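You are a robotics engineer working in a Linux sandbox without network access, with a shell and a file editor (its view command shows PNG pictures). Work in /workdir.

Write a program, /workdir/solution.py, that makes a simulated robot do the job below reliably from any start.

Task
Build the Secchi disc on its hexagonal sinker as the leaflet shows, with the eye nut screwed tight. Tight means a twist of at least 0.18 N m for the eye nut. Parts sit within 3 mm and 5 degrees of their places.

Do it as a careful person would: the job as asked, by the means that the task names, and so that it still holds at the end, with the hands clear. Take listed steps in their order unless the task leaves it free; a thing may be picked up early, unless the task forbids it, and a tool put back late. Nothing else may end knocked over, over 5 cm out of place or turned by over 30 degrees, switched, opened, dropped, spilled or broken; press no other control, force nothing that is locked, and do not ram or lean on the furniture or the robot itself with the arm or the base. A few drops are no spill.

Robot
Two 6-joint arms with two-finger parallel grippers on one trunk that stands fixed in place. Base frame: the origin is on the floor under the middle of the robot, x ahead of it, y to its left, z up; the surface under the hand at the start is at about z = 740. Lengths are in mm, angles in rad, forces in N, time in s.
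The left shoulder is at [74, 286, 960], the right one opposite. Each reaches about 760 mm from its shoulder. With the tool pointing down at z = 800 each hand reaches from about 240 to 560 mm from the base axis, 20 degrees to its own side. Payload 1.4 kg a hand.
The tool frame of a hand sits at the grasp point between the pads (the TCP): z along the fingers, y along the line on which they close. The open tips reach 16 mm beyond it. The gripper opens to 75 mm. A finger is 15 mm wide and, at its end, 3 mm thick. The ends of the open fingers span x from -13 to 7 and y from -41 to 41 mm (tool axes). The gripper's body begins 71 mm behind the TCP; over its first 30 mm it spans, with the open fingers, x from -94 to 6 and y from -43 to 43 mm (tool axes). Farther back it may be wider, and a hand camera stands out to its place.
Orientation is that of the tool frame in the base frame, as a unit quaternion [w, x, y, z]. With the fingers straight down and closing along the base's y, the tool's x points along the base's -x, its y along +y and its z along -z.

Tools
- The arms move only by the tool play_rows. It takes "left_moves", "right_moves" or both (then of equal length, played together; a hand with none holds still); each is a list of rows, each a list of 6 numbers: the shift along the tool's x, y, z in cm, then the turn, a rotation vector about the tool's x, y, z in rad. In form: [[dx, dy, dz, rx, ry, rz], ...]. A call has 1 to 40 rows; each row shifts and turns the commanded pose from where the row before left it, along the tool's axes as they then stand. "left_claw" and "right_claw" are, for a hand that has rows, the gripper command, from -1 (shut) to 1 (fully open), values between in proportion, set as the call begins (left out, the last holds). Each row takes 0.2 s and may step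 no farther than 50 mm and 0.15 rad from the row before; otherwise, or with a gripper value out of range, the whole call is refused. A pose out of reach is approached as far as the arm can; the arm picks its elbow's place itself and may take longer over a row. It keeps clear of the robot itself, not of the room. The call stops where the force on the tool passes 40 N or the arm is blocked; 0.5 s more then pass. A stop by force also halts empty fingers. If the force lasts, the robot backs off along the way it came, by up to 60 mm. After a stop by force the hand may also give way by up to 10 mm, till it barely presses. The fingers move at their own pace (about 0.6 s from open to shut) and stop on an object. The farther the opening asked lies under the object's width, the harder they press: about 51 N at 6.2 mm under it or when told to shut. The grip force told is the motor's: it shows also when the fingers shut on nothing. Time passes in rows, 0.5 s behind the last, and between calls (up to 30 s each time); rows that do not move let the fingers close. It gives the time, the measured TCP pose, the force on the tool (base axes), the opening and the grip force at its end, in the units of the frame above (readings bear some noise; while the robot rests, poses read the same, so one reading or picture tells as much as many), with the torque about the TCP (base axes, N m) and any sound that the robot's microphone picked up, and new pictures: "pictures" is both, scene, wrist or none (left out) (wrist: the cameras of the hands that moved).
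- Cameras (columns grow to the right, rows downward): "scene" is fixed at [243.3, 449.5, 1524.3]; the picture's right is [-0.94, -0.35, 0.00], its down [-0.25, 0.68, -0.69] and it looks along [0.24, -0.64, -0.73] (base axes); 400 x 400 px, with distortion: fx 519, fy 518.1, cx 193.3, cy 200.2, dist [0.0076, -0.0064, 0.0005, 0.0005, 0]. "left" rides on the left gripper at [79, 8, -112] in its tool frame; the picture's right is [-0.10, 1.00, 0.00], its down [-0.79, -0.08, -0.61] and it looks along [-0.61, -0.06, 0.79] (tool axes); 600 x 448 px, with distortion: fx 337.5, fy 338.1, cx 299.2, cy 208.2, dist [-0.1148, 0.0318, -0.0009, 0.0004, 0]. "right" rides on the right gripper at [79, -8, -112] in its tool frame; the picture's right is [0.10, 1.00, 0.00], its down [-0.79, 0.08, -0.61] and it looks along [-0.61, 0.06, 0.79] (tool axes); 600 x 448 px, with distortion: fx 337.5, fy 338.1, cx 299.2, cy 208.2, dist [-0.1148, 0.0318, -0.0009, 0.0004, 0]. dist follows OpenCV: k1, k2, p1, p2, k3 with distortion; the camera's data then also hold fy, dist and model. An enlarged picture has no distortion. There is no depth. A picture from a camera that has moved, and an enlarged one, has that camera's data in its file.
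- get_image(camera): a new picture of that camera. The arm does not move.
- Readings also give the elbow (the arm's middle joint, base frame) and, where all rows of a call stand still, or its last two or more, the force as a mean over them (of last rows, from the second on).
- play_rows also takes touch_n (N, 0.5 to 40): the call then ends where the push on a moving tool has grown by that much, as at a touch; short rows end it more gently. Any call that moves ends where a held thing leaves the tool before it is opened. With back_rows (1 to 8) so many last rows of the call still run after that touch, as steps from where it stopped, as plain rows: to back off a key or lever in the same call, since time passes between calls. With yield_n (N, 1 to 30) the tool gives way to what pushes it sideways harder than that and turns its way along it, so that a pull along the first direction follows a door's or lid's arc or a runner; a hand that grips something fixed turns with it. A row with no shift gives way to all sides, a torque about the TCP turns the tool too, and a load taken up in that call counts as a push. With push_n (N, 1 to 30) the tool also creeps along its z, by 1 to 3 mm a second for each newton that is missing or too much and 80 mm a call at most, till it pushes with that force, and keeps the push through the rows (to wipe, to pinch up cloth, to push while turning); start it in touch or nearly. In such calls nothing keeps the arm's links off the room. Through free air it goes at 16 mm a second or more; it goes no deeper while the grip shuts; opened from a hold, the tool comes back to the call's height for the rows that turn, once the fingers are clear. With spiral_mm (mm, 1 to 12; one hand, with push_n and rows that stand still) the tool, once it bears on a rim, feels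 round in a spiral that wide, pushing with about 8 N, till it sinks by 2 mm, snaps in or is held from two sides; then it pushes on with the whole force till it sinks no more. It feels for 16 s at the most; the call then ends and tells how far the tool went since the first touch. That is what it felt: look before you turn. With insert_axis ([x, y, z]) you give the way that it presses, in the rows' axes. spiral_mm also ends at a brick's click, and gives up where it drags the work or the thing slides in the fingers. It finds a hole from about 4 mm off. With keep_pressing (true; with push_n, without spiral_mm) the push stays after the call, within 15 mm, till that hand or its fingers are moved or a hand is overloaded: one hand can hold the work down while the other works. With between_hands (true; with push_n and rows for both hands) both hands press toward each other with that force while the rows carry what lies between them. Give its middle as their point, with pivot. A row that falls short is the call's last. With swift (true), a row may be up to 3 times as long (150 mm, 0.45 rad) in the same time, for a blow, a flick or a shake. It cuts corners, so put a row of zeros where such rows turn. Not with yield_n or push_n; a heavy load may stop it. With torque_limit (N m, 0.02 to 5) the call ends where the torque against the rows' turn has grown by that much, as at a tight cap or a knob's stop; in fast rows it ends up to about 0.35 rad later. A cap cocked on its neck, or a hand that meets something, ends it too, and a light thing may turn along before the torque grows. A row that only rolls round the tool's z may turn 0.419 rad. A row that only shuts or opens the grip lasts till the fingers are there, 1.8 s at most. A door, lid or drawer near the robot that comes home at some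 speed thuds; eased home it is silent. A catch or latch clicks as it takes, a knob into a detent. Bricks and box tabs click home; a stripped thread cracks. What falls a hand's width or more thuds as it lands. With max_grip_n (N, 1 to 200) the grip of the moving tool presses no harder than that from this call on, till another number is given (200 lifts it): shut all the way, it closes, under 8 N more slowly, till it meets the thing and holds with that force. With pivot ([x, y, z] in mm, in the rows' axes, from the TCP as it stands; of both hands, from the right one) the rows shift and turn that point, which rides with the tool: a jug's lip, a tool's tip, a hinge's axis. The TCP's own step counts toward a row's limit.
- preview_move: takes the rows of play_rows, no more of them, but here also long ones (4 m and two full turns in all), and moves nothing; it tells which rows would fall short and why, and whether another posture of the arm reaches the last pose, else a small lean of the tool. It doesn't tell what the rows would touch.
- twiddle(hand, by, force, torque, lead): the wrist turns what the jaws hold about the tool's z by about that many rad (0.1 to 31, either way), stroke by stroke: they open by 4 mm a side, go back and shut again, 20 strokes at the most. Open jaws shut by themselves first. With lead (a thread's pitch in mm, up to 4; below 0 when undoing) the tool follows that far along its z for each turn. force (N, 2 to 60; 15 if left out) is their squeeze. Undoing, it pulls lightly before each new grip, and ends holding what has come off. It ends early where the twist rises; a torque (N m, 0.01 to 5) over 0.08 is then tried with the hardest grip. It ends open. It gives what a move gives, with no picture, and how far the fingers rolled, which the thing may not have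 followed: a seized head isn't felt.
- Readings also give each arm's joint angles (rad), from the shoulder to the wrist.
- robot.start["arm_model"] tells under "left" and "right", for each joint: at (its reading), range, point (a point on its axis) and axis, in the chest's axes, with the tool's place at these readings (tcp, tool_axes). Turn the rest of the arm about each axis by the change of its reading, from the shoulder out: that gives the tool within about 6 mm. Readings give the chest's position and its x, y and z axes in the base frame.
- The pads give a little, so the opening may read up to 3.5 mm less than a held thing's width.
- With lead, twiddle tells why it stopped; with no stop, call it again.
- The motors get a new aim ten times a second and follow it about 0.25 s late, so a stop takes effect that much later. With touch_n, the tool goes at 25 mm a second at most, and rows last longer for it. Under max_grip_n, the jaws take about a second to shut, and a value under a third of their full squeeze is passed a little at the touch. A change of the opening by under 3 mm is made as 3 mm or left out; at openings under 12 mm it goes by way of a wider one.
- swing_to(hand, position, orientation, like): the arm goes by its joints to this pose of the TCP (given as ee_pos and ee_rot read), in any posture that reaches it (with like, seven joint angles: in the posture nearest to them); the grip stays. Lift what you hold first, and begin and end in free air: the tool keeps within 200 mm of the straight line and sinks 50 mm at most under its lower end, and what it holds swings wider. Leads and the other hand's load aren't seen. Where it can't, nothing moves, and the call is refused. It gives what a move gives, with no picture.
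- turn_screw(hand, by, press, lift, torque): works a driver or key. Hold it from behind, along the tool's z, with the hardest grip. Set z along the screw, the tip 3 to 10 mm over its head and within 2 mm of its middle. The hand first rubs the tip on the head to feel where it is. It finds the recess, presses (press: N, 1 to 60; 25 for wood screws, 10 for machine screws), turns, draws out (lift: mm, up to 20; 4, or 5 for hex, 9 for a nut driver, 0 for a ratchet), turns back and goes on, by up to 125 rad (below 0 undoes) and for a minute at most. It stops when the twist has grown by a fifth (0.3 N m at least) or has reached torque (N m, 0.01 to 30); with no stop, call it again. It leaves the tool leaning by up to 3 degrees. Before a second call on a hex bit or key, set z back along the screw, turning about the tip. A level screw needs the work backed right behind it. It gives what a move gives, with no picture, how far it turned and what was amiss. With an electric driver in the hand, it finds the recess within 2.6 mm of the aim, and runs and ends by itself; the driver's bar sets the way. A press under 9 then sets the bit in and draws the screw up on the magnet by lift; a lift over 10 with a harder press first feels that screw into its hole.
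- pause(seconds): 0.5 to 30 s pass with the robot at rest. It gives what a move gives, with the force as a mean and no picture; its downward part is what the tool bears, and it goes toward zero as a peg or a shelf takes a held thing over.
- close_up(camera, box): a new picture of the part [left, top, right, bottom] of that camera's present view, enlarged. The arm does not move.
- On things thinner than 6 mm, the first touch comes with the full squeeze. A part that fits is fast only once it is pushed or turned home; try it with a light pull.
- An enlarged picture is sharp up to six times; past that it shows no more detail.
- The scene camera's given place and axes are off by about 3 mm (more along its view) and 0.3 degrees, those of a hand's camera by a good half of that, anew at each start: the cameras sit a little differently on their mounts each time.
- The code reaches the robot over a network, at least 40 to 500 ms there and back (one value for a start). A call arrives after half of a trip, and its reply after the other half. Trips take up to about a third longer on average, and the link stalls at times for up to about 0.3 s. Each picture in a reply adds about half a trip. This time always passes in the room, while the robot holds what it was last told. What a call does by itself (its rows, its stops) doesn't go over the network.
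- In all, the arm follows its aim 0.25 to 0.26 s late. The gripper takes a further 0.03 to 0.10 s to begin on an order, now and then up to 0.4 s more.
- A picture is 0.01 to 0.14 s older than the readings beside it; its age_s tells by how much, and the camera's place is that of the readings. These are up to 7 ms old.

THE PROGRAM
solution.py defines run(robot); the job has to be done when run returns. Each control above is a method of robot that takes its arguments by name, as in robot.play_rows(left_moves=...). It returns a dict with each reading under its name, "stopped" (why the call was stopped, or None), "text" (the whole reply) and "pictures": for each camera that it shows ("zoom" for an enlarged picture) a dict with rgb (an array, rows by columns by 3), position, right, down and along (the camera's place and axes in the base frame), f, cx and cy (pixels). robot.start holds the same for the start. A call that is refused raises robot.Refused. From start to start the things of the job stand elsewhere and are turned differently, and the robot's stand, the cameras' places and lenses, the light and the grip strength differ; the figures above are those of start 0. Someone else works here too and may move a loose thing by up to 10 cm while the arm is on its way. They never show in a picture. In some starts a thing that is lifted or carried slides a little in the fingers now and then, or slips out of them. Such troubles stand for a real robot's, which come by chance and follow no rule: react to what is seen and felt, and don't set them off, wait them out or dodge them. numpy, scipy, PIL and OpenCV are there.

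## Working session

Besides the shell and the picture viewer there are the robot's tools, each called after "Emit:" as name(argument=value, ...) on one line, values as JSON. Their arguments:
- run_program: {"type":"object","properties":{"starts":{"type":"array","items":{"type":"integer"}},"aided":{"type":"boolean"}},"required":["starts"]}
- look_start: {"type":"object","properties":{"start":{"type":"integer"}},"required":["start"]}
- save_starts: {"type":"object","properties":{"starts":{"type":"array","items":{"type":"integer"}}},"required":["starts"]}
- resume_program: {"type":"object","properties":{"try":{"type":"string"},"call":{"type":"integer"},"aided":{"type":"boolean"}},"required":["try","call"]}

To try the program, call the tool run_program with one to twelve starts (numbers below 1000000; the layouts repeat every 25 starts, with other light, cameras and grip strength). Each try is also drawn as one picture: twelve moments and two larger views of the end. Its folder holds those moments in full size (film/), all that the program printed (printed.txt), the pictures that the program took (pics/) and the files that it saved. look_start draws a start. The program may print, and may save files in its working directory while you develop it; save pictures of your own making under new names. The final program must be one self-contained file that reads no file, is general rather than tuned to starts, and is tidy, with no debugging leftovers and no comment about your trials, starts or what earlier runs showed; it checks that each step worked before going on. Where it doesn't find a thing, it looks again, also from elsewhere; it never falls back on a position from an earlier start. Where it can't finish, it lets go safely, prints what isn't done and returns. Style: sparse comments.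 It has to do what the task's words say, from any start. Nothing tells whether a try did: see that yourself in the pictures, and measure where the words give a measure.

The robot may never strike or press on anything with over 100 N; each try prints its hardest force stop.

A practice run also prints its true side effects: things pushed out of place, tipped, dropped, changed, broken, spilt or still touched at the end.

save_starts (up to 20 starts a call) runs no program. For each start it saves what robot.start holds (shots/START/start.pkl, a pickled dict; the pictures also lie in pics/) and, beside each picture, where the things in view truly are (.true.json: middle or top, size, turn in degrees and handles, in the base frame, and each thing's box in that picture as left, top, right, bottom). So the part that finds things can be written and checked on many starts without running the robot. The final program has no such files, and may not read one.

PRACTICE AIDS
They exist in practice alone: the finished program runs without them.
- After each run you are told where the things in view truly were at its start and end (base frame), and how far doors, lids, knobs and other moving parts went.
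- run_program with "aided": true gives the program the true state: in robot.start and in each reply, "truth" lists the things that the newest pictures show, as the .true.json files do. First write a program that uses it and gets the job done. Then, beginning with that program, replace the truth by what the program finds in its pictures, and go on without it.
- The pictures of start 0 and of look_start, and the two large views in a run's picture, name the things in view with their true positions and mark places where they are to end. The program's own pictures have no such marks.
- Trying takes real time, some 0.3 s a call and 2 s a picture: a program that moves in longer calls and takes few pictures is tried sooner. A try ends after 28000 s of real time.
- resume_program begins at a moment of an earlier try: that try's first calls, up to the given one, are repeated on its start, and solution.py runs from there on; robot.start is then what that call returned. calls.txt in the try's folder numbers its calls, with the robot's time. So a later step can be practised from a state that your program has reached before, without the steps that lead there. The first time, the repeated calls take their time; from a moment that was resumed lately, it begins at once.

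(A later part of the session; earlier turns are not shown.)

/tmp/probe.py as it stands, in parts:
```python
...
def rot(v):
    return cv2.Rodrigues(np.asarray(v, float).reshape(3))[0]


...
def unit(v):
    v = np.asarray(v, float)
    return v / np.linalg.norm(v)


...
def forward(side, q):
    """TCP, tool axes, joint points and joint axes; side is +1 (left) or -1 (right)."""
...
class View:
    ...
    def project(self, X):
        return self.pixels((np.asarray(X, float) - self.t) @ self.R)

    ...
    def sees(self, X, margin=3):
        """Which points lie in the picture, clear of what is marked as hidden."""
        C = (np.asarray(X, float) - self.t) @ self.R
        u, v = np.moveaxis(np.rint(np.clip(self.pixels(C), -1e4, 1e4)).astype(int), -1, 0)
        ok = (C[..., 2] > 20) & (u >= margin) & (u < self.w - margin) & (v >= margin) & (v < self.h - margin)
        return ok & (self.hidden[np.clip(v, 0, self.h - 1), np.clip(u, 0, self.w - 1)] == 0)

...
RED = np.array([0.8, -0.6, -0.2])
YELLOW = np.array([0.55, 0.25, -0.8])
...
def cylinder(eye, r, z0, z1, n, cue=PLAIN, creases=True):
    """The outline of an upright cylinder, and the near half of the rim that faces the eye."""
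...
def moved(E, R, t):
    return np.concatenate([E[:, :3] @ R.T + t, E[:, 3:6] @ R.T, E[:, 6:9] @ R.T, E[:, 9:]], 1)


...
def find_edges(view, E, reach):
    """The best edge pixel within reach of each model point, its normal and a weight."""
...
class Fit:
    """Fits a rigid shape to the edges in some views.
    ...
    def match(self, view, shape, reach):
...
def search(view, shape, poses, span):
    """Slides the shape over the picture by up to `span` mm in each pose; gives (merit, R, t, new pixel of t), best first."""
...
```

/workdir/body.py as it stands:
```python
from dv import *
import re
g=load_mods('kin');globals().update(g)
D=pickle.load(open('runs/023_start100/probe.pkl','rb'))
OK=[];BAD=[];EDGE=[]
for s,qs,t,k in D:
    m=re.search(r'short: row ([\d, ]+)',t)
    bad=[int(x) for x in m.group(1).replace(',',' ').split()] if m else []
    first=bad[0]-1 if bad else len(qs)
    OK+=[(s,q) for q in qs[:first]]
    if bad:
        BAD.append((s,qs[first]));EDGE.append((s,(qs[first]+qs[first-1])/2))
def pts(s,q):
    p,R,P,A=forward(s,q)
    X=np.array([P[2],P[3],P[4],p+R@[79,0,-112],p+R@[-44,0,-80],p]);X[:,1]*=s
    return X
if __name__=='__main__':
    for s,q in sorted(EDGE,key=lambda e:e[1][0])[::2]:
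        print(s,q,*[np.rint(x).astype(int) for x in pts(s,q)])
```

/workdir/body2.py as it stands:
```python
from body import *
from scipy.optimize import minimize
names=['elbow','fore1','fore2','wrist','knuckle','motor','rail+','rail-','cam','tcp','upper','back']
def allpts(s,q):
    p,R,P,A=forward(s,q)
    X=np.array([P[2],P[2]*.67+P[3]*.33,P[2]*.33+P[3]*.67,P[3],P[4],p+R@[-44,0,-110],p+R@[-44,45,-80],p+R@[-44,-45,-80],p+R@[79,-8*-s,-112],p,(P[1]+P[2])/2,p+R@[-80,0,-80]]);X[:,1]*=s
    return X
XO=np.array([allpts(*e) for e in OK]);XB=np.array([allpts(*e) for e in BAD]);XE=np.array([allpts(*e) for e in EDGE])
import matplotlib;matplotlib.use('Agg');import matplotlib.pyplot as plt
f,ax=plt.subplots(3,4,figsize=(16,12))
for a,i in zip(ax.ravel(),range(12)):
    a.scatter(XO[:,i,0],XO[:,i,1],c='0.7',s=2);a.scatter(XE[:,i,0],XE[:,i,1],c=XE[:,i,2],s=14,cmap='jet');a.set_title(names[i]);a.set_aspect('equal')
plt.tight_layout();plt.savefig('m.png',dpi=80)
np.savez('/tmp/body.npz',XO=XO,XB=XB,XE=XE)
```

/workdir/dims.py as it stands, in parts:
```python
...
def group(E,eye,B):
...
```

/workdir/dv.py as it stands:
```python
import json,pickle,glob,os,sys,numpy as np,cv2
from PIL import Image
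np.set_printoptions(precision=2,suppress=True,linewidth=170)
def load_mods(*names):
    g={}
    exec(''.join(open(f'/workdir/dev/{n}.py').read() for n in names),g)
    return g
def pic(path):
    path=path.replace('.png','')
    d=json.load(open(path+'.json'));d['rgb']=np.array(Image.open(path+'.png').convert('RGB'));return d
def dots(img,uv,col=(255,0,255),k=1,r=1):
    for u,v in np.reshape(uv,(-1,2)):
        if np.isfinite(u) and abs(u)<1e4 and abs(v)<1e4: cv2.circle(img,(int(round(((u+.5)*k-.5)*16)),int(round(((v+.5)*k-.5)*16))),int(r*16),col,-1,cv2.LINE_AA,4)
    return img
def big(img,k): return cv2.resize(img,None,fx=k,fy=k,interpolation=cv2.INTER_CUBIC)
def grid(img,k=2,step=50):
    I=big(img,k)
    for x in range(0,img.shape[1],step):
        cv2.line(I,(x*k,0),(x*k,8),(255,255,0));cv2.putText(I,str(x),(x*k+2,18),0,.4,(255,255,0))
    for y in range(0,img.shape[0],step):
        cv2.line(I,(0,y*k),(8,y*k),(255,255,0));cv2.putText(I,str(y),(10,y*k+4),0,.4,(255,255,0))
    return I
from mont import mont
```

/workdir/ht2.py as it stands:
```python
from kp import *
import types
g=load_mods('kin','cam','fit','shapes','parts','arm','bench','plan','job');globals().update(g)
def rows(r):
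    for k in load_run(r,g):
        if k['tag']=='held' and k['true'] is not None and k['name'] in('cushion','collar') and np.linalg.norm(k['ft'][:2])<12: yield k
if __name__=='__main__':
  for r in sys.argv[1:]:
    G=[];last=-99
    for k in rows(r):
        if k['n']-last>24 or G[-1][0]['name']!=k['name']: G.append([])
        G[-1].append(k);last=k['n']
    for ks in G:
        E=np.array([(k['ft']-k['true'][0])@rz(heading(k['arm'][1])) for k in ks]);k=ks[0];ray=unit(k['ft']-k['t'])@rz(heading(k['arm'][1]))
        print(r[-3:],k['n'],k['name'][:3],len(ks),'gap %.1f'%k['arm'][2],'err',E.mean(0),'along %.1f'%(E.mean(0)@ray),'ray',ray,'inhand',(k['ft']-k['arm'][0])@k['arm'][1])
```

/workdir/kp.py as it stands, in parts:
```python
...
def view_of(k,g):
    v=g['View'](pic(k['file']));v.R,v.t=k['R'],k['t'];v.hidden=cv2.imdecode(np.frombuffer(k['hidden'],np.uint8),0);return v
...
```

View /workdir/m.png

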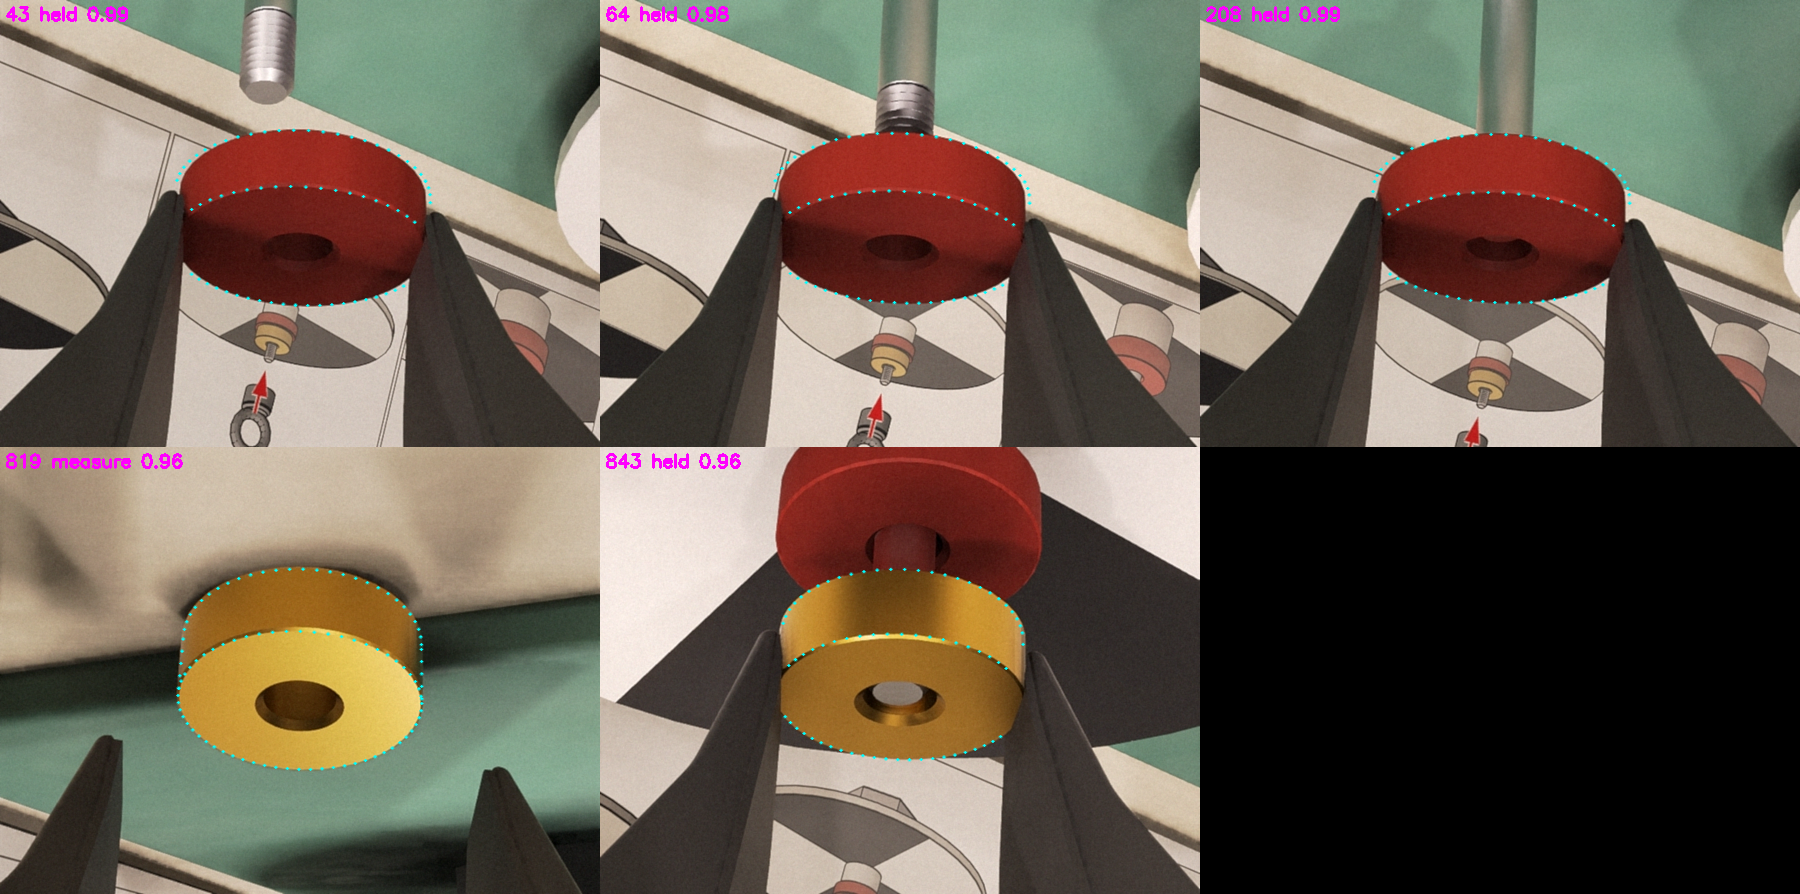

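```bash
cd /workdir && sed -i '/matplotlib/,/savefig/d' body2.py && cat >> body2.py <<'EOF'
def sdf(X,hx,hy,rr,z0,z1):
    a=np.stack([X[...,0]-hx+rr,np.abs(X[...,1])-hy+rr,np.abs(X[...,2]-(z0+z1)/2)-(z1-z0)/2+rr],-1)
    return np.linalg.norm(np.maximum(a,0),axis=-1)+np.minimum(a.max(-1),0)-rr
def clear(X,w):
    d=np.minimum(sdf(X,w[0],w[1],w[2],w[3],w[4]),sdf(X,w[5],w[6],w[2],0,1000))
    return (d-w[7:]).min(-1),(d-w[7:]).argmin(-1)
XO=XO[XO[:,:,0][:,3:].min(1)<300]
def cost(w):
    o=clear(XO,w)[0];b=clear(XB,w)[0]
    return np.logaddexp(0,-o/3).sum()+np.logaddexp(0,b/3).sum()*3+1e-3*((w[7:]-50)**2).sum()
best=None
rng=np.random.default_rng(0)
for it in range(6):
    w=np.r_[rng.uniform(100,170),rng.uniform(120,220),rng.uniform(20,100),rng.uniform(800,950),rng.uniform(1000,1200),rng.uniform(80,140),rng.uniform(80,150),np.full(12,50.)]
    r=minimize(cost,w,method='L-BFGS-B',options=dict(eps=.05,maxiter=150))
    print(round(r.fun),r.x.round())
    if best is None or r.fun<best.fun: best=r
w=best.x;e,i=clear(XE,w);print(np.sort(e).round(),[(names[k],(i==k).sum()) for k in range(12)])
EOF
time python3 body2.py
```

```text
Still running in the background as job /tmp/bash_jobs.1000/fda54917b3a8 (pid 6709).
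```

```bash
cd /workdir && cat /tmp/bash_jobs.1000/fda54917b3a8/stdout; kill -- -$(cat /tmp/bash_jobs.1000/fda54917b3a8/pid); nproc; python3 - <<'EOF'
import numpy as np
d=np.load('/tmp/body.npz');print({k:d[k].shape for k in d})
EOF
```

```text
2
{'XO': (26629, 12, 3), 'XB': (108, 12, 3), 'XE': (108, 12, 3)}
```

```bash
cd /workdir && cat > body3.py <<'EOF'
import numpy as np
from scipy.optimize import minimize
np.set_printoptions(suppress=True,linewidth=170)
names=['elbow','fore1','fore2','wrist','knuckle','motor','rail+','rail-','cam','tcp','upper','back']
d=np.load('/tmp/body.npz');XO,XB,XE=d['XO'],d['XB'],d['XE']
k=(np.hypot(XO[:,3:,0],XO[:,3:,1]*.6).min(1)<270);XO=XO[k];print(len(XO));XO=XO[::max(1,len(XO)//1200)]
def sdf(X,hx,hy,rr,z0,z1):
    a=np.stack([X[...,0]-hx+rr,np.abs(X[...,1])-hy+rr,np.abs(X[...,2]-(z0+z1)/2)-(z1-z0)/2+rr],-1)
    return np.linalg.norm(np.maximum(a,0),axis=-1)+np.minimum(a.max(-1),0)-rr
def clear(X,w):
    d=sdf(X,*w[:5])-w[5:]
    return d.min(-1),d.argmin(-1)
def cost(w):
    o=clear(XO,w)[0];b=clear(XB,w)[0];e=clear(XE,w)[0]
    return np.logaddexp(0,-o/3).sum()+np.logaddexp(0,b/3).sum()+np.log1p((e/6)**2).sum()+1e-3*((w[5:]-50)**2).sum()
best=None
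rng=np.random.default_rng(0)
for it in range(4):
    w=np.r_[rng.uniform(100,170),rng.uniform(120,220),rng.uniform(20,100),rng.uniform(500,850),rng.uniform(1000,1300),np.full(12,50.)]
    r=minimize(cost,w,method='L-BFGS-B',options=dict(eps=.05,maxiter=80))
    print(round(r.fun),r.x.round(),flush=True)
    if best is None or r.fun<best.fun: best=r
w=best.x;e,i=clear(XE,w);print(np.sort(e).round(),[(names[k],(i==k).sum()) for k in range(12)]);print(np.sort(clear(XO,w)[0])[:20].round())
EOF
OMP_NUM_THREADS=1 timeout 300 python3 body3.py
```

```text
26586
311 [ 119.  199.  -52.  506. 1244.    5.   22.   48.   57.   55.   50.   76.   78.   65.   50.  -19.   85.]
334 [ 114.  236.   23.  690. 1281.   -2.   20.   36.   50.   56.   50.   80.   82.   70.   50.  -16.   90.]
309 [ 126.  208.  -46.  512. 1201.   -4.    8.   41.   40.   69.   50.   65.   70.   57.   50.  -28.   82.]
247 [  72.  265.  -10.  605. 1054.   54.   50.   80.   50.   50.   50.   50.   50.   33.   50.   36.   49.]
[-35. -19. -18. -18. -17. -16. -16. -15. -14. -13. -13. -13. -12. -12. -11. -10. -10. -10. -10.  -9.  -8.  -8.  -8.  -8.  -7.  -7.  -7.  -6.  -6.  -6.  -5.  -5.  -5.
  -4.  -4.  -4.  -4.  -3.  -3.  -3.  -3.  -3.  -3.  -3.  -3.  -2.  -2.  -2.  -1.  -1.  -1.  -1.  -1.  -1.  -1.  -1.  -1.  -0.  -0.  -0.  -0.   0.   0.   0.   0.   0.
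   1.   1.   1.   1.   1.   2.   2.   2.   2.   2.   3.   3.   3.   3.   3.   3.   3.   3.   3.   5.   5.   5.   5.   5.   5.   6.   7.   7.   7.   7.   7.   8.   8.
   8.  10.  11.  12.  13.  15.  15.  23.  23.] [('elbow', np.int64(0)), ('fore1', np.int64(0)), ('fore2', np.int64(4)), ('wrist', np.int64(0)), ('knuckle', np.int64(0)), ('motor', np.int64(0)), ('rail+', np.int64(0)), ('rail-', np.int64(0)), ('cam', np.int64(0)), ('tcp', np.int64(0)), ('upper', np.int64(104)), ('back', np.int64(0))]
[-16. -13. -10. -10.  -8.  -7.  -5.  -4.  -4.  -3.  -3.  -3.  -3.  -2.  -2.  -2.  -2.  -1.  -0.  -0.]
```

```bash
cd /workdir && cat > body3.py <<'EOF'
from body import *
from scipy.optimize import least_squares
names=['upper2','elbow','fore1','fore2','fore3','wrist','knuckle','motor','grip','rail+','rail-','back','cam','tcp']
def allpts(s,q):
    p,R,P,A=forward(s,q)
    X=np.array([P[1]*.3+P[2]*.7]+[P[2]*(1-k)+P[3]*k for k in(0,.25,.5,.75,1)]+[P[4],p+R@[-44,0,-120],p+R@[-44,0,-75],p+R@[-44,45,-80],p+R@[-44,-45,-80],p+R@[-80,0,-80],p+R@[79,8*s,-112],p]);X[:,1]*=s
    return X
O=[]
for s,qs,t,k in D:
    m=re.search(r'short: row (\d+)',t);n=int(m.group(1))-1 if m else len(qs)
    O+=[(s,qs[n-1]),(s,qs[max(0,n-4)])]
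XO=np.array([allpts(*e) for e in O]);XB=np.array([allpts(*e) for e in BAD]);XE=np.array([allpts(*e) for e in EDGE])
XO=XO[XO[:,5:,0].min(1)<330];print(len(XO))
def box(X,hx,hy,z0,z1,rr):
    a=np.stack([X[...,0]-hx+rr,np.abs(X[...,1])-hy+rr,np.abs(X[...,2]-(z0+z1)/2)-(z1-z0)/2+rr],-1)
    return np.linalg.norm(np.maximum(a,0),axis=-1)+np.minimum(a.max(-1),0)-rr
def clear(X,w):
    d=np.stack([box(X,w[0],w[1],0,w[2],w[3]),box(X,w[4],w[5],w[6],w[7],w[8])],-1)-w[9:,None]
    d=d.reshape(len(X),-1);return d.min(-1),d.argmin(-1)
def res(w):
    return np.r_[np.minimum(clear(XO,w)[0],0)/3,np.maximum(clear(XB,w)[0],0)/3,clear(XE,w)[0]/10,(w[9:]-50)/25]
best=None
rng=np.random.default_rng(0)
for it in range(25):
    w=np.r_[rng.uniform(70,160),rng.uniform(60,200),rng.uniform(1000,1400),rng.uniform(10,60),rng.uniform(80,170),rng.uniform(150,380),rng.uniform(750,930),rng.uniform(950,1100),20,np.full(14,50.)]
    r=least_squares(res,w,loss='soft_l1',max_nfev=40,diff_step=1e-3)
    if best is None or r.cost<best.cost: best=r;print(round(r.cost),r.x.round(),flush=True)
w=best.x;e,i=clear(XE,w);print(np.sort(e).round(),[(names[k//2],k%2,int((i==k).sum())) for k in range(28) if (i==k).any()]);print(np.sort(clear(XO,w)[0])[:20].round())
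EOF
time OMP_NUM_THREADS=1 timeout 400 python3 body3.py
```

```text
1403
582 [  114.   145.  1019. -1279.   115.  -763.   865.  1064.   -59.    11.    35.    51.    64.    71.    76.  -272.    49.    50.    73.    73.    33.    31.    50.]
419 [ 173.  228. -461. -149.  220.  193. 1057.  928. -303.   52.   53.   66.   76.   51.   73.   70.   50.   50.   65.   53.   52.   40.   48.]
324 [  86.  222. 1103. -303. -188.  455.  871. 1047.   68.   31. -247.   62.   44.   53.  -43.   50.   50.   50.   47.   85. -291.  -31.   50.]
178 [  143.  -447.  2790. -1018.   275.   286.   901.   847.   -90.    50.    50.    49.    50.    30.    34.    35.    30.    28.    30.    28.    29.    30.    29.]
137 [  60.  278. 1385.  106.  631.  640.  872.  870.  377.   44.   34.   11.   27.    8.    5.    8.    5.    3.    4.    3.    5.    3.    2.]
89 [  62.  268. 1087.  -71.  173.  321.  840.  841.   46.   45.   50.   52.   38.   24.   51.   46.   45.   50.   40.   43.   49.   35.   46.]
71 [  39.   35. 1384. -391.  158.  333.  822.  838. -135.   50.   50.   50.   50.   50.   46.   39.   42.   70.   29.   34.   33.   28.   49.]
50 [   7.  255. 1227.  -50.  158.  302.  803.  840.  -35.   47.   46.   50.   50.   50.   48.   38.   42.   73.   28.   29.   37.   27.   44.]
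[-21. -16. -16. -16. -14. -11. -11. -11. -10.  -9.  -8.  -7.  -6.  -6.  -5.  -5.  -5.  -5.  -4.  -4.  -4.  -3.  -3.  -2.  -2.  -2.  -2.  -2.  -2.  -1.  -1.  -1.  -1.
  -1.  -0.  -0.  -0.   0.   0.   0.   0.   1.   1.   1.   1.   1.   1.   1.   1.   1.   2.   2.   2.   2.   2.   2.   2.   2.   3.   3.   3.   3.   3.   3.   3.   3.
   3.   3.   4.   4.   4.   4.   4.   4.   4.   4.   4.   4.   4.   4.   4.   4.   5.   5.   5.   6.   6.   6.   6.   6.   6.   6.   6.   7.   7.   7.   7.   8.   8.
   9.   9.  10.  10.  10.  11.  12.  13.  17.] [('fore1', 0, 1), ('knuckle', 1, 5), ('motor', 1, 2), ('grip', 1, 48), ('rail-', 1, 2), ('cam', 1, 49), ('tcp', 1, 1)]
[-11. -11.  -9.  -7.  -6.  -6.  -6.  -4.  -4.  -3.  -3.  -3.  -3.  -3.  -3.  -2.  -2.  -2.  -2.  -1.]
real	1m3.360s
user	1m2.821s
sys	0m0.095s
```

View /workdir/runs/022_start128/film.png

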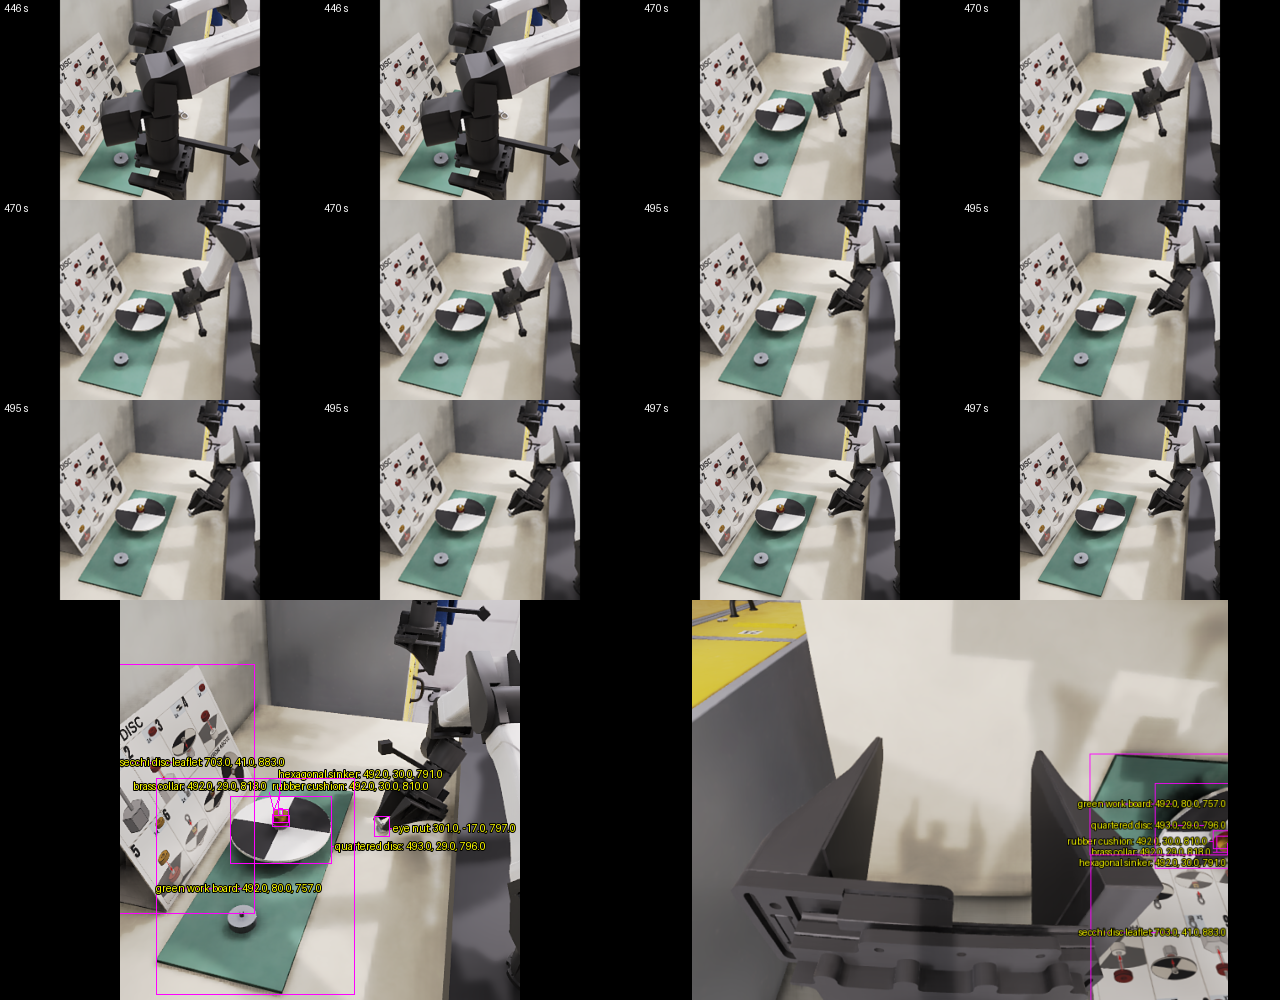

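```bash
cd /workdir && python3 - <<'EOF'
s=open('body3.py').read()
s=s[:s.index('def clear')]+'''
def clear(X,w):
    d=box(X,w[0],w[1],0,w[2],0)-w[3:]
    return d.min(-1),d.argmin(-1)
def res(w):
    return np.r_[np.minimum(clear(XO,w)[0],0)/3,np.maximum(clear(XB,w)[0],0)/3,clear(XE,w)[0]/10,(w[3:]-50)/25]
best=None
rng=np.random.default_rng(0)
for it in range(8):
    w=np.r_[rng.uniform(100,170),rng.uniform(250,400),rng.uniform(800,950),np.full(14,50.)]
    r=least_squares(res,w,loss='soft_l1',max_nfev=40,diff_step=1e-3)
    if best is None or r.cost<best.cost: best=r;print(round(r.cost),r.x.round(),flush=True)
w=best.x;e,i=clear(XE,w);print(np.sort(e).round(),[(names[k],int((i==k).sum())) for k in range(14) if (i==k).any()]);print(np.sort(clear(XO,w)[0])[:20].round())
for k in np.argsort(-e)[:4]: print(e[k].round(),EDGE[k],XE[k][[1,5,6,8,12]].round())
'''
open('body3.py','w').write(s)
EOF
time OMP_NUM_THREADS=1 timeout 400 python3 body3.py
```

```text
1403
79 [172. 300. 857.  50.  50.  50.  50.  50.  37.  25.  18.  60.  16.  16.  25.  12.  34.]
76 [191. 372. 873.  50.  50.  50.  50.  23.  18.   6.  10.  40.  -5.  -6.   3.  -6.  15.]
[-21. -16. -16. -16. -14. -11. -11. -11. -10.  -9.  -8.  -7.  -6.  -6.  -5.  -5.  -5.  -5.  -5.  -4.  -4.  -3.  -3.  -2.  -2.  -2.  -2.  -2.  -2.  -1.  -1.  -1.  -1.
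  -0.  -0.  -0.  -0.  -0.   0.   0.   0.   0.   1.   1.   1.   1.   1.   1.   1.   1.   1.   1.   2.   2.   2.   2.   2.   2.   3.   3.   3.   3.   3.   3.   3.   3.
   3.   4.   4.   4.   4.   4.   4.   4.   4.   4.   4.   4.   4.   5.   5.   5.   5.   5.   6.   6.   6.   6.   6.   6.   6.   6.   7.   7.   7.   7.   8.   8.   9.
   9.  10.  11.  11.  11.  12.  13.  15.  48.] [('knuckle', 5), ('motor', 2), ('grip', 46), ('rail+', 3), ('cam', 49), ('tcp', 3)]
[-11. -11.  -9.  -7.  -6.  -6.  -6.  -5.  -5.  -4.  -3.  -3.  -3.  -3.  -3.  -3.  -3.  -3.  -2.  -1.]
48.0 (-1, array([ 0.22, -0.45,  2.46,  0.83,  1.78,  0.28])) [[ -32.  321. 1198.]
 [ 209.  267. 1148.]
 [ 230.  262. 1077.]
 [ 260.  275.  992.]
 [ 132.  270.  986.]]
15.0 (-1, array([ 1.3 ,  1.09,  0.78,  0.68,  1.48, -0.37])) [[ 127.   55. 1081.]
 [ 193. -188. 1065.]
 [ 204. -227. 1003.]
 [ 210. -278.  927.]
 [ 234. -156.  893.]]
13.0 (1, array([ 0.87,  0.48,  2.16,  0.58,  1.44, -1.27])) [[ 151.  191. 1194.]
 [ 261.   60. 1008.]
 [ 257.   65.  935.]
 [ 243.   62.  844.]
 [ 320.  163.  868.]]
12.0 (1, array([ 1.14,  0.91,  1.43,  0.66,  1.41, -0.87])) [[ 155.   93. 1123.]
 [ 247. -105.  995.]
 [ 251. -114.  922.]
 [ 243. -132.  833.]
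 [ 305.  -20.  843.]]
real	0m8.293s
user	0m8.067s
sys	0m0.086s
```

```bash
cd /workdir && ls runs/*/keep.pkl && cat > sq.py <<'EOF'
from ht2 import *
g.update(log=lambda *a:0,truly=lambda *a:'',keep=lambda *a:0)
def shape(sx,sy,sz,across,r=16.9):
    def f(eye):
        E=cylinder(eye,r,-3.85*sz,3.85*sz,60,RED)
        P=E[:,:3];a=np.outer(P@across,across);h=P*[1,1,0]-a
        E[:,:3]=a*sy+h*sx+P*[0,0,1];return E
    return f
for r in sys.argv[1:]:
    G=[];last=-99
    for k in rows(r):
        if k['name']!='cushion': continue
        if k['n']-last>24: G.append([])
        G[-1].append(k);last=k['n']
    for ks in G:
        ks=ks[:6];line_=''
        for sx,sy in((1,.985),(1,.97),(1,.955),(1.01,.97),(1.02,.97)):
            o=[]
            for k in ks:
                v=view_of(k,g);R=k['arm'][1];T=np.kron(np.eye(2),R);cov=T@np.diag(np.square([.02,.08,.02,2.5,.6,2.5]))@T.T
                f=Fit([v],shape(sx,sy,1,k['fR'].T@R[:,1]),k['fR'],k['ft'],cov,(1.2,.7,.5,.4,.3))
                m=f.match(v,shape(sx,sy,1,k['fR'].T@R[:,1]),.4)
                o.append(((f.t-k['true'][0])@unit(k['ft']-k['t']),np.sqrt(np.mean(np.minimum(m[0]**2,4))),np.degrees(np.arccos(f.R[2,2]))-k['true'][2]))
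            line_+=' | %5.1f %.2f %4.1f'%tuple(np.mean(o,0))
        print(r[-3:],ks[0]['n'],len(ks),'%.1f'%ks[0]['arm'][2],line_,flush=True)
EOF
OMP_NUM_THREADS=1 timeout 500 python3 sq.py 019_start126 019_start130 019_start131 019_start133 019_start137 019_start148 020_start128 020_start129 020_start136 020_start158
```

```text
runs/018_start124/keep.pkl
runs/018_start125/keep.pkl
runs/019_start126/keep.pkl
runs/019_start130/keep.pkl
runs/019_start131/keep.pkl
runs/019_start133/keep.pkl
runs/019_start137/keep.pkl
runs/019_start148/keep.pkl
runs/020_start128/keep.pkl
runs/020_start129/keep.pkl
runs/020_start136/keep.pkl
runs/020_start158/keep.pkl
runs/021_start128/keep.pkl
runs/022_start128/keep.pkl
126 41 6 30.8  |   1.2 1.02  0.0 |  -0.0 0.75 -0.2 |  -1.4 0.53 -0.3 |   0.1 0.70 -0.2 |   0.3 0.65 -0.1
126 370 6 31.1  |   0.0 0.98 -0.2 |  -1.7 0.72 -0.5 |  -3.3 0.49 -0.4 |  -1.6 0.68 -0.4 |  -1.4 0.62 -0.2
130 43 3 30.8  |   0.7 1.06 -0.1 |  -0.4 0.77 -0.1 |  -2.1 0.56 -0.1 |  -0.4 0.72 -0.1 |  -0.3 0.69  0.0
130 192 3 31.3  |   1.3 1.03  0.4 |  -0.8 0.83  0.4 |  -2.4 0.68  0.6 |  -0.7 0.80  0.6 |  -0.7 0.78  0.8
131 49 4 31.6  |   1.7 1.10 -0.5 |   0.3 0.91 -0.7 |  -1.2 0.64 -0.6 |   0.4 0.85 -0.6 |   0.6 0.79 -0.5
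131 214 3 32.0  |   1.9 0.78 -0.2 |   0.5 0.87 -0.2 |  -1.9 0.85  0.3 |   0.6 0.89 -0.1 |   0.7 0.91 -0.0
131 397 1 30.9  |   0.8 0.93  1.0 |  -0.8 0.72  1.0 |  -2.3 0.65  1.1 |  -0.7 0.69  1.1 |  -0.5 0.67  1.3
131 586 5 30.9  |   0.5 1.11 -0.1 |  -1.0 0.86 -0.2 |  -2.5 0.64  0.0 |  -0.9 0.82 -0.0 |  -0.8 0.78  0.2
133 71 6 31.3  |   0.8 0.97 -0.3 |  -0.9 0.67 -0.4 |  -2.3 0.46 -0.3 |  -0.8 0.62 -0.3 |  -0.6 0.57 -0.1
133 208 3 31.6  |   0.4 1.04  0.1 |  -1.1 0.77  0.3 |  -2.5 0.53  0.6 |  -1.0 0.73  0.5 |  -0.8 0.69  0.8
133 639 1 33.1  |  -0.1 1.15  0.2 |  -1.5 0.96  0.4 |  -2.8 0.70  0.7 |  -1.3 0.93  0.7 |  -1.1 0.90  0.9
133 771 5 31.9  |   0.7 0.95 -0.2 |  -0.9 0.68 -0.1 |  -2.3 0.51  0.1 |  -0.7 0.64  0.0 |  -0.6 0.60  0.3
137 39 3 31.5  |   0.7 1.03 -0.6 |  -0.0 0.85 -0.7 |  -1.7 0.55 -0.8 |   0.0 0.82 -0.7 |   0.1 0.77 -0.7
137 197 3 31.9  |   0.9 1.06  0.2 |  -0.5 0.84  0.2 |  -2.1 0.56  0.2 |  -0.5 0.81  0.2 |  -0.4 0.77  0.3
148 39 6 30.8  |   0.0 0.94 -0.0 |  -0.6 0.76 -0.1 |  -2.3 0.52 -0.1 |  -0.6 0.73 -0.1 |  -0.6 0.68 -0.1
148 254 3 32.4  |   0.9 1.00  0.3 |  -1.0 0.80  0.3 |  -2.7 0.54  0.3 |  -1.0 0.76  0.4 |  -1.0 0.73  0.4
128 40 6 30.8  |   1.4 0.74  0.2 |  -0.9 0.75 -0.5 |  -2.4 0.58 -0.5 |  -0.7 0.71 -0.5 |  -0.6 0.67 -0.4
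128 256 3 32.1  |   0.5 1.07 -0.2 |  -1.2 0.74 -0.1 |  -2.6 0.53  0.1 |  -1.0 0.67  0.1 |  -0.9 0.61  0.3
129 43 6 30.8  |   1.3 1.06 -0.2 |  -0.1 0.77 -0.4 |  -1.6 0.54 -0.4 |   0.0 0.72 -0.5 |   0.1 0.68 -0.4
129 274 6 30.8  |   0.3 1.01 -0.1 |  -0.9 0.72 -0.5 |  -2.4 0.50 -0.8 |  -0.8 0.68 -0.8 |  -0.6 0.64 -0.8
129 431 6 31.3  |  -1.3 1.02 -0.1 |  -2.3 0.82 -0.1 |  -3.6 0.61  0.1 |  -2.2 0.78  0.1 |  -2.1 0.74  0.3
129 671 6 30.8  |  -1.6 1.01 -0.5 |  -1.9 0.77 -0.7 |  -3.5 0.52 -0.8 |  -1.8 0.73 -0.8 |  -1.8 0.70 -0.7
136 40 3 32.0  |   0.8 1.06 -0.2 |  -0.8 0.77 -0.0 |  -2.4 0.53  0.3 |  -0.7 0.71  0.2 |  -0.6 0.66  0.5
136 179 6 30.8  |   1.2 1.05 -0.6 |   0.0 0.88 -0.8 |  -1.8 0.57 -0.8 |   0.1 0.83 -0.8 |   0.1 0.78 -0.7
158 49 3 31.4  |   1.1 1.07 -0.6 |  -0.6 0.79 -0.7 |  -1.9 0.53 -0.5 |  -0.4 0.73 -0.5 |  -0.3 0.68 -0.3
158 157 3 31.4  |   0.2 1.09 -0.2 |  -1.1 0.82 -0.2 |  -2.4 0.61 -0.0 |  -1.0 0.78 -0.1 |  -0.8 0.72  0.2
```

```bash
cd /workdir && cat > sq2.py <<'EOF'
from ht2 import *
from scipy.optimize import least_squares
g.update(log=lambda *a:0,truly=lambda *a:'',keep=lambda *a:0)
def shape(sx,sy,sz,across,r,h,cue):
    def f(eye):
        E=cylinder(eye,r,-h*sz,h*sz,80,cue)
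        P=E[:,:3];a=np.outer(P@across,across);hh=P*[1,1,0]-a
        E[:,:3]=a*sy+hh*sx+P*[0,0,1];return E
    return f
name=sys.argv[1]
r_,h_,cue={'cushion':(16.9,3.85,RED),'collar':(14.9,4.35,YELLOW)}[name]
A=[]
for r in sys.argv[2:]:
    G=[];last=-99
    for k in rows(r):
        if k['name']!=name: continue
        if k['n']-last>24: G.append([])
        G[-1].append(k);last=k['n']
    for ks in G:
        o=[]
        for k in ks[:2]:
            v=view_of(k,g);Ra=k['arm'][1];across=k['fR'].T@Ra[:,1]
            s=np.array([1,.93 if name=='cushion' else 1,1.]);R,t=k['fR'],k['ft']
            f=Fit([v],shape(*s,across,r_,h_,cue),R,t,[.02,.02,.02,3,3,3],(1.5,1,.7,.5));R,t=f.R,f.t
            for it in range(3):
                E=moved(shape(*s,across,r_,h_,cue)((v.t-t)@R),R,t);ok=v.sees(E[:,:3]);eye=(v.t-t)@R
                seen,normal,w=find_edges(v,E[ok],3)
                def res(x):
                    E=moved(shape(1,x[6],x[7],across,r_,h_,cue)(eye),rot(x[:3])@R,t+x[3:6])[ok]
                    return np.r_[((v.project(E[:,:3])-seen)*normal).sum(1)*w,x[:3]/.03]
                x=least_squares(res,np.r_[np.zeros(6),s[1:]],loss='soft_l1',f_scale=.4).x
                R,t,s=rot(x[:3])@R,t+x[3:6],np.r_[1,x[6:]]
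            d=np.linalg.norm(t-v.t);e=(t-k['true'][0])@unit(t-v.t)
            o.append((s[1],s[2],e,(d-e)/d,np.sqrt(np.mean(res(np.r_[np.zeros(6),s[1:]])**2)),np.degrees(np.arccos(R[2,2]))-k['true'][2]))
        o=np.mean(o,0);A.append(o)
        print(r[-3:],ks[0]['n'],'%.1f'%ks[0]['arm'][2],'sy/sx %.3f sz/sx %.3f err %.1f sx %.3f rms %.2f tilt %.1f'%tuple(o),flush=True)
np.set_printoptions(precision=3);print(np.mean(A,0),np.std(A,0))
EOF
R="019_start126 019_start130 019_start131 019_start133 019_start137 019_start148 020_start128 020_start129 020_start136 020_start158"
(OMP_NUM_THREADS=1 timeout 500 python3 sq2.py collar $R > f1.txt &  OMP_NUM_THREADS=1 timeout 500 python3 sq2.py cushion $R; wait; cat f1.txt)
```

```text
Traceback (most recent call last):
  File "/workdir/sq2.py", line 31, in <module>
    x=least_squares(res,np.r_[np.zeros(6),s[1:]],loss='soft_l1',f_scale=.4).x
      ~~~~~~~~~~~~~^^^^^^^^^^^^^^^^^^^^^^^^^^^^^^^^^^^^^^^^^^^^^^^^^^^^^^^^
  File "/workdir/sq2.py", line 29, in res
    E=moved(shape(1,x[6],x[7],across,r_,h_,cue)(eye),rot(x[:3])@R,t+x[3:6])[ok]
      ~~~~~~~~~~~~~~~~~~~~~~~~~~~~~~~~~~~~~~~~~~~~~~~~~~~~~~~~~~~~~~~~~~~~~^^^^
IndexError: boolean index did not match indexed array along axis 0; size of axis is 127 but size of corresponding boolean axis is 129
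Traceback (most recent call last):
  File "/workdir/sq2.py", line 31, in <module>
    x=least_squares(res,np.r_[np.zeros(6),s[1:]],loss='soft_l1',f_scale=.4).x
      ~~~~~~~~~~~~~^^^^^^^^^^^^^^^^^^^^^^^^^^^^^^^^^^^^^^^^^^^^^^^^^^^^^^^^
  File "/workdir/sq2.py", line 29, in res
    E=moved(shape(1,x[6],x[7],across,r_,h_,cue)(eye),rot(x[:3])@R,t+x[3:6])[ok]
      ~~~~~~~~~~~~~~~~~~~~~~~~~~~~~~~~~~~~~~~~~~~~~~~~~~~~~~~~~~~~~~~~~~~~~^^^^
IndexError: boolean index did not match indexed array along axis 0; size of axis is 133 but size of corresponding boolean axis is 131
```

```bash
cd /workdir && sed -i 's/E=cylinder(eye,r,-h\*sz,h\*sz,80,cue)/E=cylinder(eye,r,-h,h,80,cue)/; s/hh\*sx+P\*\[0,0,1\]/hh*sx+P*[0,0,sz]/' sq2.py
R="019_start126 019_start130 019_start131 019_start133 019_start137 019_start148 020_start128 020_start129 020_start136 020_start158"
(OMP_NUM_THREADS=1 timeout 500 python3 sq2.py collar $R > f1.txt 2>&1 &  OMP_NUM_THREADS=1 timeout 500 python3 sq2.py cushion $R 2>&1 | tail -30; wait; tail -14 f1.txt)
```

```text
126 41 30.8 sy/sx 0.862 sz/sx 0.887 err -14.6 sx 1.115 rms 0.56 tilt 3.2
126 370 31.1 sy/sx 0.900 sz/sx 0.929 err -11.0 sx 1.081 rms 0.36 tilt 1.9
130 43 30.8 sy/sx 0.764 sz/sx 0.765 err -30.9 sx 1.260 rms 0.46 tilt 3.4
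130 192 31.3 sy/sx 0.741 sz/sx 0.730 err -34.6 sx 1.306 rms 0.49 tilt 5.6
131 49 31.6 sy/sx 0.920 sz/sx 0.969 err -5.8 sx 1.041 rms 0.38 tilt 0.1
131 214 32.0 sy/sx 0.713 sz/sx 0.721 err -38.2 sx 1.357 rms 0.85 tilt 4.0
131 397 30.9 sy/sx 1.000 sz/sx 1.070 err 4.4 sx 0.971 rms 0.58 tilt 1.2
131 586 30.9 sy/sx 0.909 sz/sx 0.950 err -8.7 sx 1.064 rms 0.49 tilt 0.7
133 71 31.3 sy/sx 0.867 sz/sx 0.878 err -15.3 sx 1.119 rms 0.31 tilt 2.1
133 208 31.6 sy/sx 0.962 sz/sx 1.023 err -0.9 sx 1.006 rms 0.46 tilt 0.8
133 639 33.1 sy/sx 0.958 sz/sx 1.016 err -2.0 sx 1.013 rms 0.55 tilt 0.6
133 771 31.9 sy/sx 0.962 sz/sx 1.021 err -1.1 sx 1.009 rms 0.43 tilt 0.5
137 39 31.5 sy/sx 0.788 sz/sx 0.808 err -26.4 sx 1.226 rms 0.36 tilt 1.6
137 197 31.9 sy/sx 0.877 sz/sx 0.925 err -13.1 sx 1.107 rms 0.32 tilt 1.8
148 39 30.8 sy/sx 0.797 sz/sx 0.819 err -25.8 sx 1.215 rms 0.31 tilt 2.6
148 254 32.4 sy/sx 0.778 sz/sx 0.796 err -29.0 sx 1.246 rms 0.38 tilt 3.5
128 40 30.8 sy/sx 0.825 sz/sx 0.818 err -21.6 sx 1.173 rms 0.57 tilt 4.1
128 256 32.1 sy/sx 0.872 sz/sx 0.886 err -14.7 sx 1.111 rms 0.43 tilt 2.8
129 43 30.8 sy/sx 0.923 sz/sx 0.967 err -5.8 sx 1.041 rms 0.37 tilt 1.0
129 274 30.8 sy/sx 0.932 sz/sx 0.982 err -4.8 sx 1.034 rms 0.38 tilt -0.5
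129 431 31.3 sy/sx 0.950 sz/sx 1.015 err -3.3 sx 1.023 rms 0.35 tilt -0.1
129 671 30.8 sy/sx 0.936 sz/sx 0.991 err -5.4 sx 1.038 rms 0.38 tilt -0.6
136 40 32.0 sy/sx 0.868 sz/sx 0.889 err -14.9 sx 1.112 rms 0.33 tilt 2.5
136 179 30.8 sy/sx 0.926 sz/sx 0.987 err -4.5 sx 1.032 rms 0.41 tilt -0.3
158 49 31.4 sy/sx 0.800 sz/sx 0.786 err -24.9 sx 1.208 rms 0.51 tilt 4.2
158 157 31.4 sy/sx 1.001 sz/sx 1.094 err 5.3 sx 0.965 rms 0.41 tilt 0.5
[  0.878   0.912 -13.366   1.11    0.44    1.811] [ 0.079  0.104 11.955  0.105  0.115  1.639]
130 237 29.0 sy/sx 0.789 sz/sx 0.783 err -29.9 sx 1.263 rms 0.31 tilt 0.1
131 266 28.9 sy/sx 0.976 sz/sx 0.945 err -3.4 sx 1.024 rms 0.60 tilt 0.5
131 363 27.9 sy/sx 0.993 sz/sx 0.978 err -1.4 sx 1.010 rms 0.75 tilt 0.3
131 653 27.9 sy/sx 0.965 sz/sx 0.939 err -5.3 sx 1.039 rms 0.54 tilt 0.2
133 256 27.8 sy/sx 0.964 sz/sx 0.938 err -4.7 sx 1.033 rms 0.39 tilt -0.1
133 608 27.8 sy/sx 1.010 sz/sx 0.991 err 0.9 sx 0.994 rms 0.33 tilt 0.8
133 835 27.5 sy/sx 0.953 sz/sx 0.923 err -5.9 sx 1.041 rms 0.37 tilt 0.2
137 243 28.9 sy/sx 1.018 sz/sx 0.999 err 2.4 sx 0.984 rms 0.40 tilt -0.7
148 304 28.5 sy/sx 0.831 sz/sx 0.832 err -24.7 sx 1.211 rms 0.32 tilt 2.8
128 301 28.1 sy/sx 1.004 sz/sx 0.990 err 1.1 sx 0.995 rms 0.42 tilt -0.1
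129 833 28.4 sy/sx 0.982 sz/sx 0.957 err -2.4 sx 1.017 rms 0.44 tilt -0.5
136 301 28.6 sy/sx 0.987 sz/sx 1.006 err -1.6 sx 1.011 rms 0.70 tilt 0.0
158 201 27.8 sy/sx 1.110 sz/sx 1.191 err 17.0 sx 0.894 rms 0.66 tilt 3.0
[ 0.972  0.966 -3.828  1.035  0.486  0.496] [ 0.076  0.091 11.097  0.09   0.146  1.042]
```

```bash
cd /workdir && sed -i 's/for sx,sy in((1,.985),(1,.97),(1,.955),(1.01,.97),(1.02,.97)):/for sx,sy,sz in((1.0,.967,1.03),(1.015,.967,1.03),(1.015,.967,1.045),(1.03,.967,1.03)):/; s/shape(sx,sy,1,/shape(sx,sy,sz,/g; s/ks=ks\[:6\]/ks=ks[:3]/' sq.py && OMP_NUM_THREADS=1 timeout 500 python3 sq.py 019_start126 019_start130 019_start131 019_start133 019_start137 019_start148 020_start128 020_start129 020_start136 020_start158
```

```text
126 41 3 30.8  |   0.9 0.53  0.1 |   1.3 0.53  0.1 |   2.2 0.63  0.0 |   1.7 0.58  0.4
126 370 3 31.1  |  -1.0 0.44 -0.3 |  -0.6 0.44 -0.2 |   0.4 0.62 -0.2 |  -0.1 0.50  0.1
130 43 3 30.8  |   0.3 0.57 -0.1 |   0.6 0.55 -0.1 |   1.5 0.67 -0.1 |   0.9 0.56  0.1
130 192 3 31.3  |   0.0 0.65  0.4 |   0.5 0.64  0.6 |   1.6 0.70  0.5 |   0.8 0.64  0.9
131 49 3 31.6  |   1.0 0.53 -0.6 |   1.4 0.50 -0.5 |   2.3 0.52 -0.6 |   1.8 0.49 -0.4
131 214 3 32.0  |  -0.2 0.74  0.4 |  -0.0 0.70  0.6 |   1.0 0.72  0.5 |   0.1 0.72  0.8
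131 397 1 30.9  |  -0.1 0.68  0.8 |   0.2 0.73  1.0 |   0.8 0.78  0.8 |   0.5 0.69  1.3
131 586 3 30.9  |  -0.3 0.61 -0.4 |   0.0 0.59 -0.2 |   1.0 0.61 -0.3 |   0.4 0.58  0.2
133 71 3 31.3  |   0.2 0.44 -0.6 |   0.7 0.49 -0.6 |   1.6 0.64 -0.7 |   1.1 0.55 -0.4
133 208 3 31.6  |  -0.1 0.54  0.1 |   0.4 0.57  0.4 |   1.3 0.67  0.2 |   0.8 0.58  0.7
133 639 1 33.1  |  -0.4 0.70  0.3 |   0.0 0.63  0.6 |   0.7 0.64  0.5 |   0.4 0.68  1.0
133 771 3 31.9  |   0.0 0.54 -0.2 |   0.5 0.53 -0.0 |   1.4 0.63 -0.1 |   1.0 0.57  0.2
137 39 3 31.5  |   0.8 0.46 -0.6 |   1.0 0.45 -0.7 |   2.1 0.52 -0.7 |   1.2 0.46 -0.8
137 197 3 31.9  |   0.4 0.45  0.1 |   0.6 0.45  0.2 |   1.6 0.50  0.1 |   0.7 0.46  0.3
148 39 3 30.8  |   0.1 0.44 -0.1 |   0.3 0.43 -0.1 |   1.3 0.53 -0.1 |   0.5 0.44  0.0
148 254 3 32.4  |  -0.0 0.47  0.3 |   0.2 0.48  0.3 |   1.3 0.56  0.3 |   0.4 0.48  0.4
128 40 3 30.8  |  -0.1 0.51 -0.2 |   0.3 0.54 -0.1 |   1.3 0.63 -0.1 |   0.8 0.57  0.0
128 256 3 32.1  |  -0.2 0.51 -0.2 |   0.2 0.54 -0.0 |   1.2 0.70 -0.1 |   0.7 0.60  0.3
129 43 3 30.8  |   0.8 0.47 -0.2 |   1.2 0.47 -0.2 |   2.2 0.55 -0.2 |   1.6 0.49 -0.0
129 274 3 30.8  |   0.2 0.45 -0.4 |   0.6 0.47 -0.8 |   1.5 0.54 -0.6 |   1.0 0.51 -0.9
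129 431 3 31.3  |  -1.3 0.50 -0.3 |  -0.9 0.49 -0.0 |   0.1 0.49 -0.2 |  -0.5 0.47  0.3
129 671 3 30.8  |  -1.0 0.43 -0.5 |  -0.7 0.43 -0.7 |   0.2 0.51 -0.6 |  -0.4 0.44 -0.7
136 40 3 32.0  |   0.0 0.46 -0.1 |   0.4 0.46  0.2 |   1.4 0.57 -0.1 |   0.9 0.51  0.5
136 179 3 30.8  |   0.6 0.44 -0.8 |   0.9 0.41 -0.8 |   1.9 0.44 -0.8 |   1.2 0.40 -0.6
158 49 3 31.4  |   0.4 0.52 -0.7 |   0.8 0.52 -0.6 |   1.6 0.58 -0.7 |   1.1 0.54 -0.3
158 157 3 31.4  |  -0.1 0.52 -0.3 |   0.4 0.49 -0.2 |   1.3 0.55 -0.3 |   0.8 0.51  0.2
```

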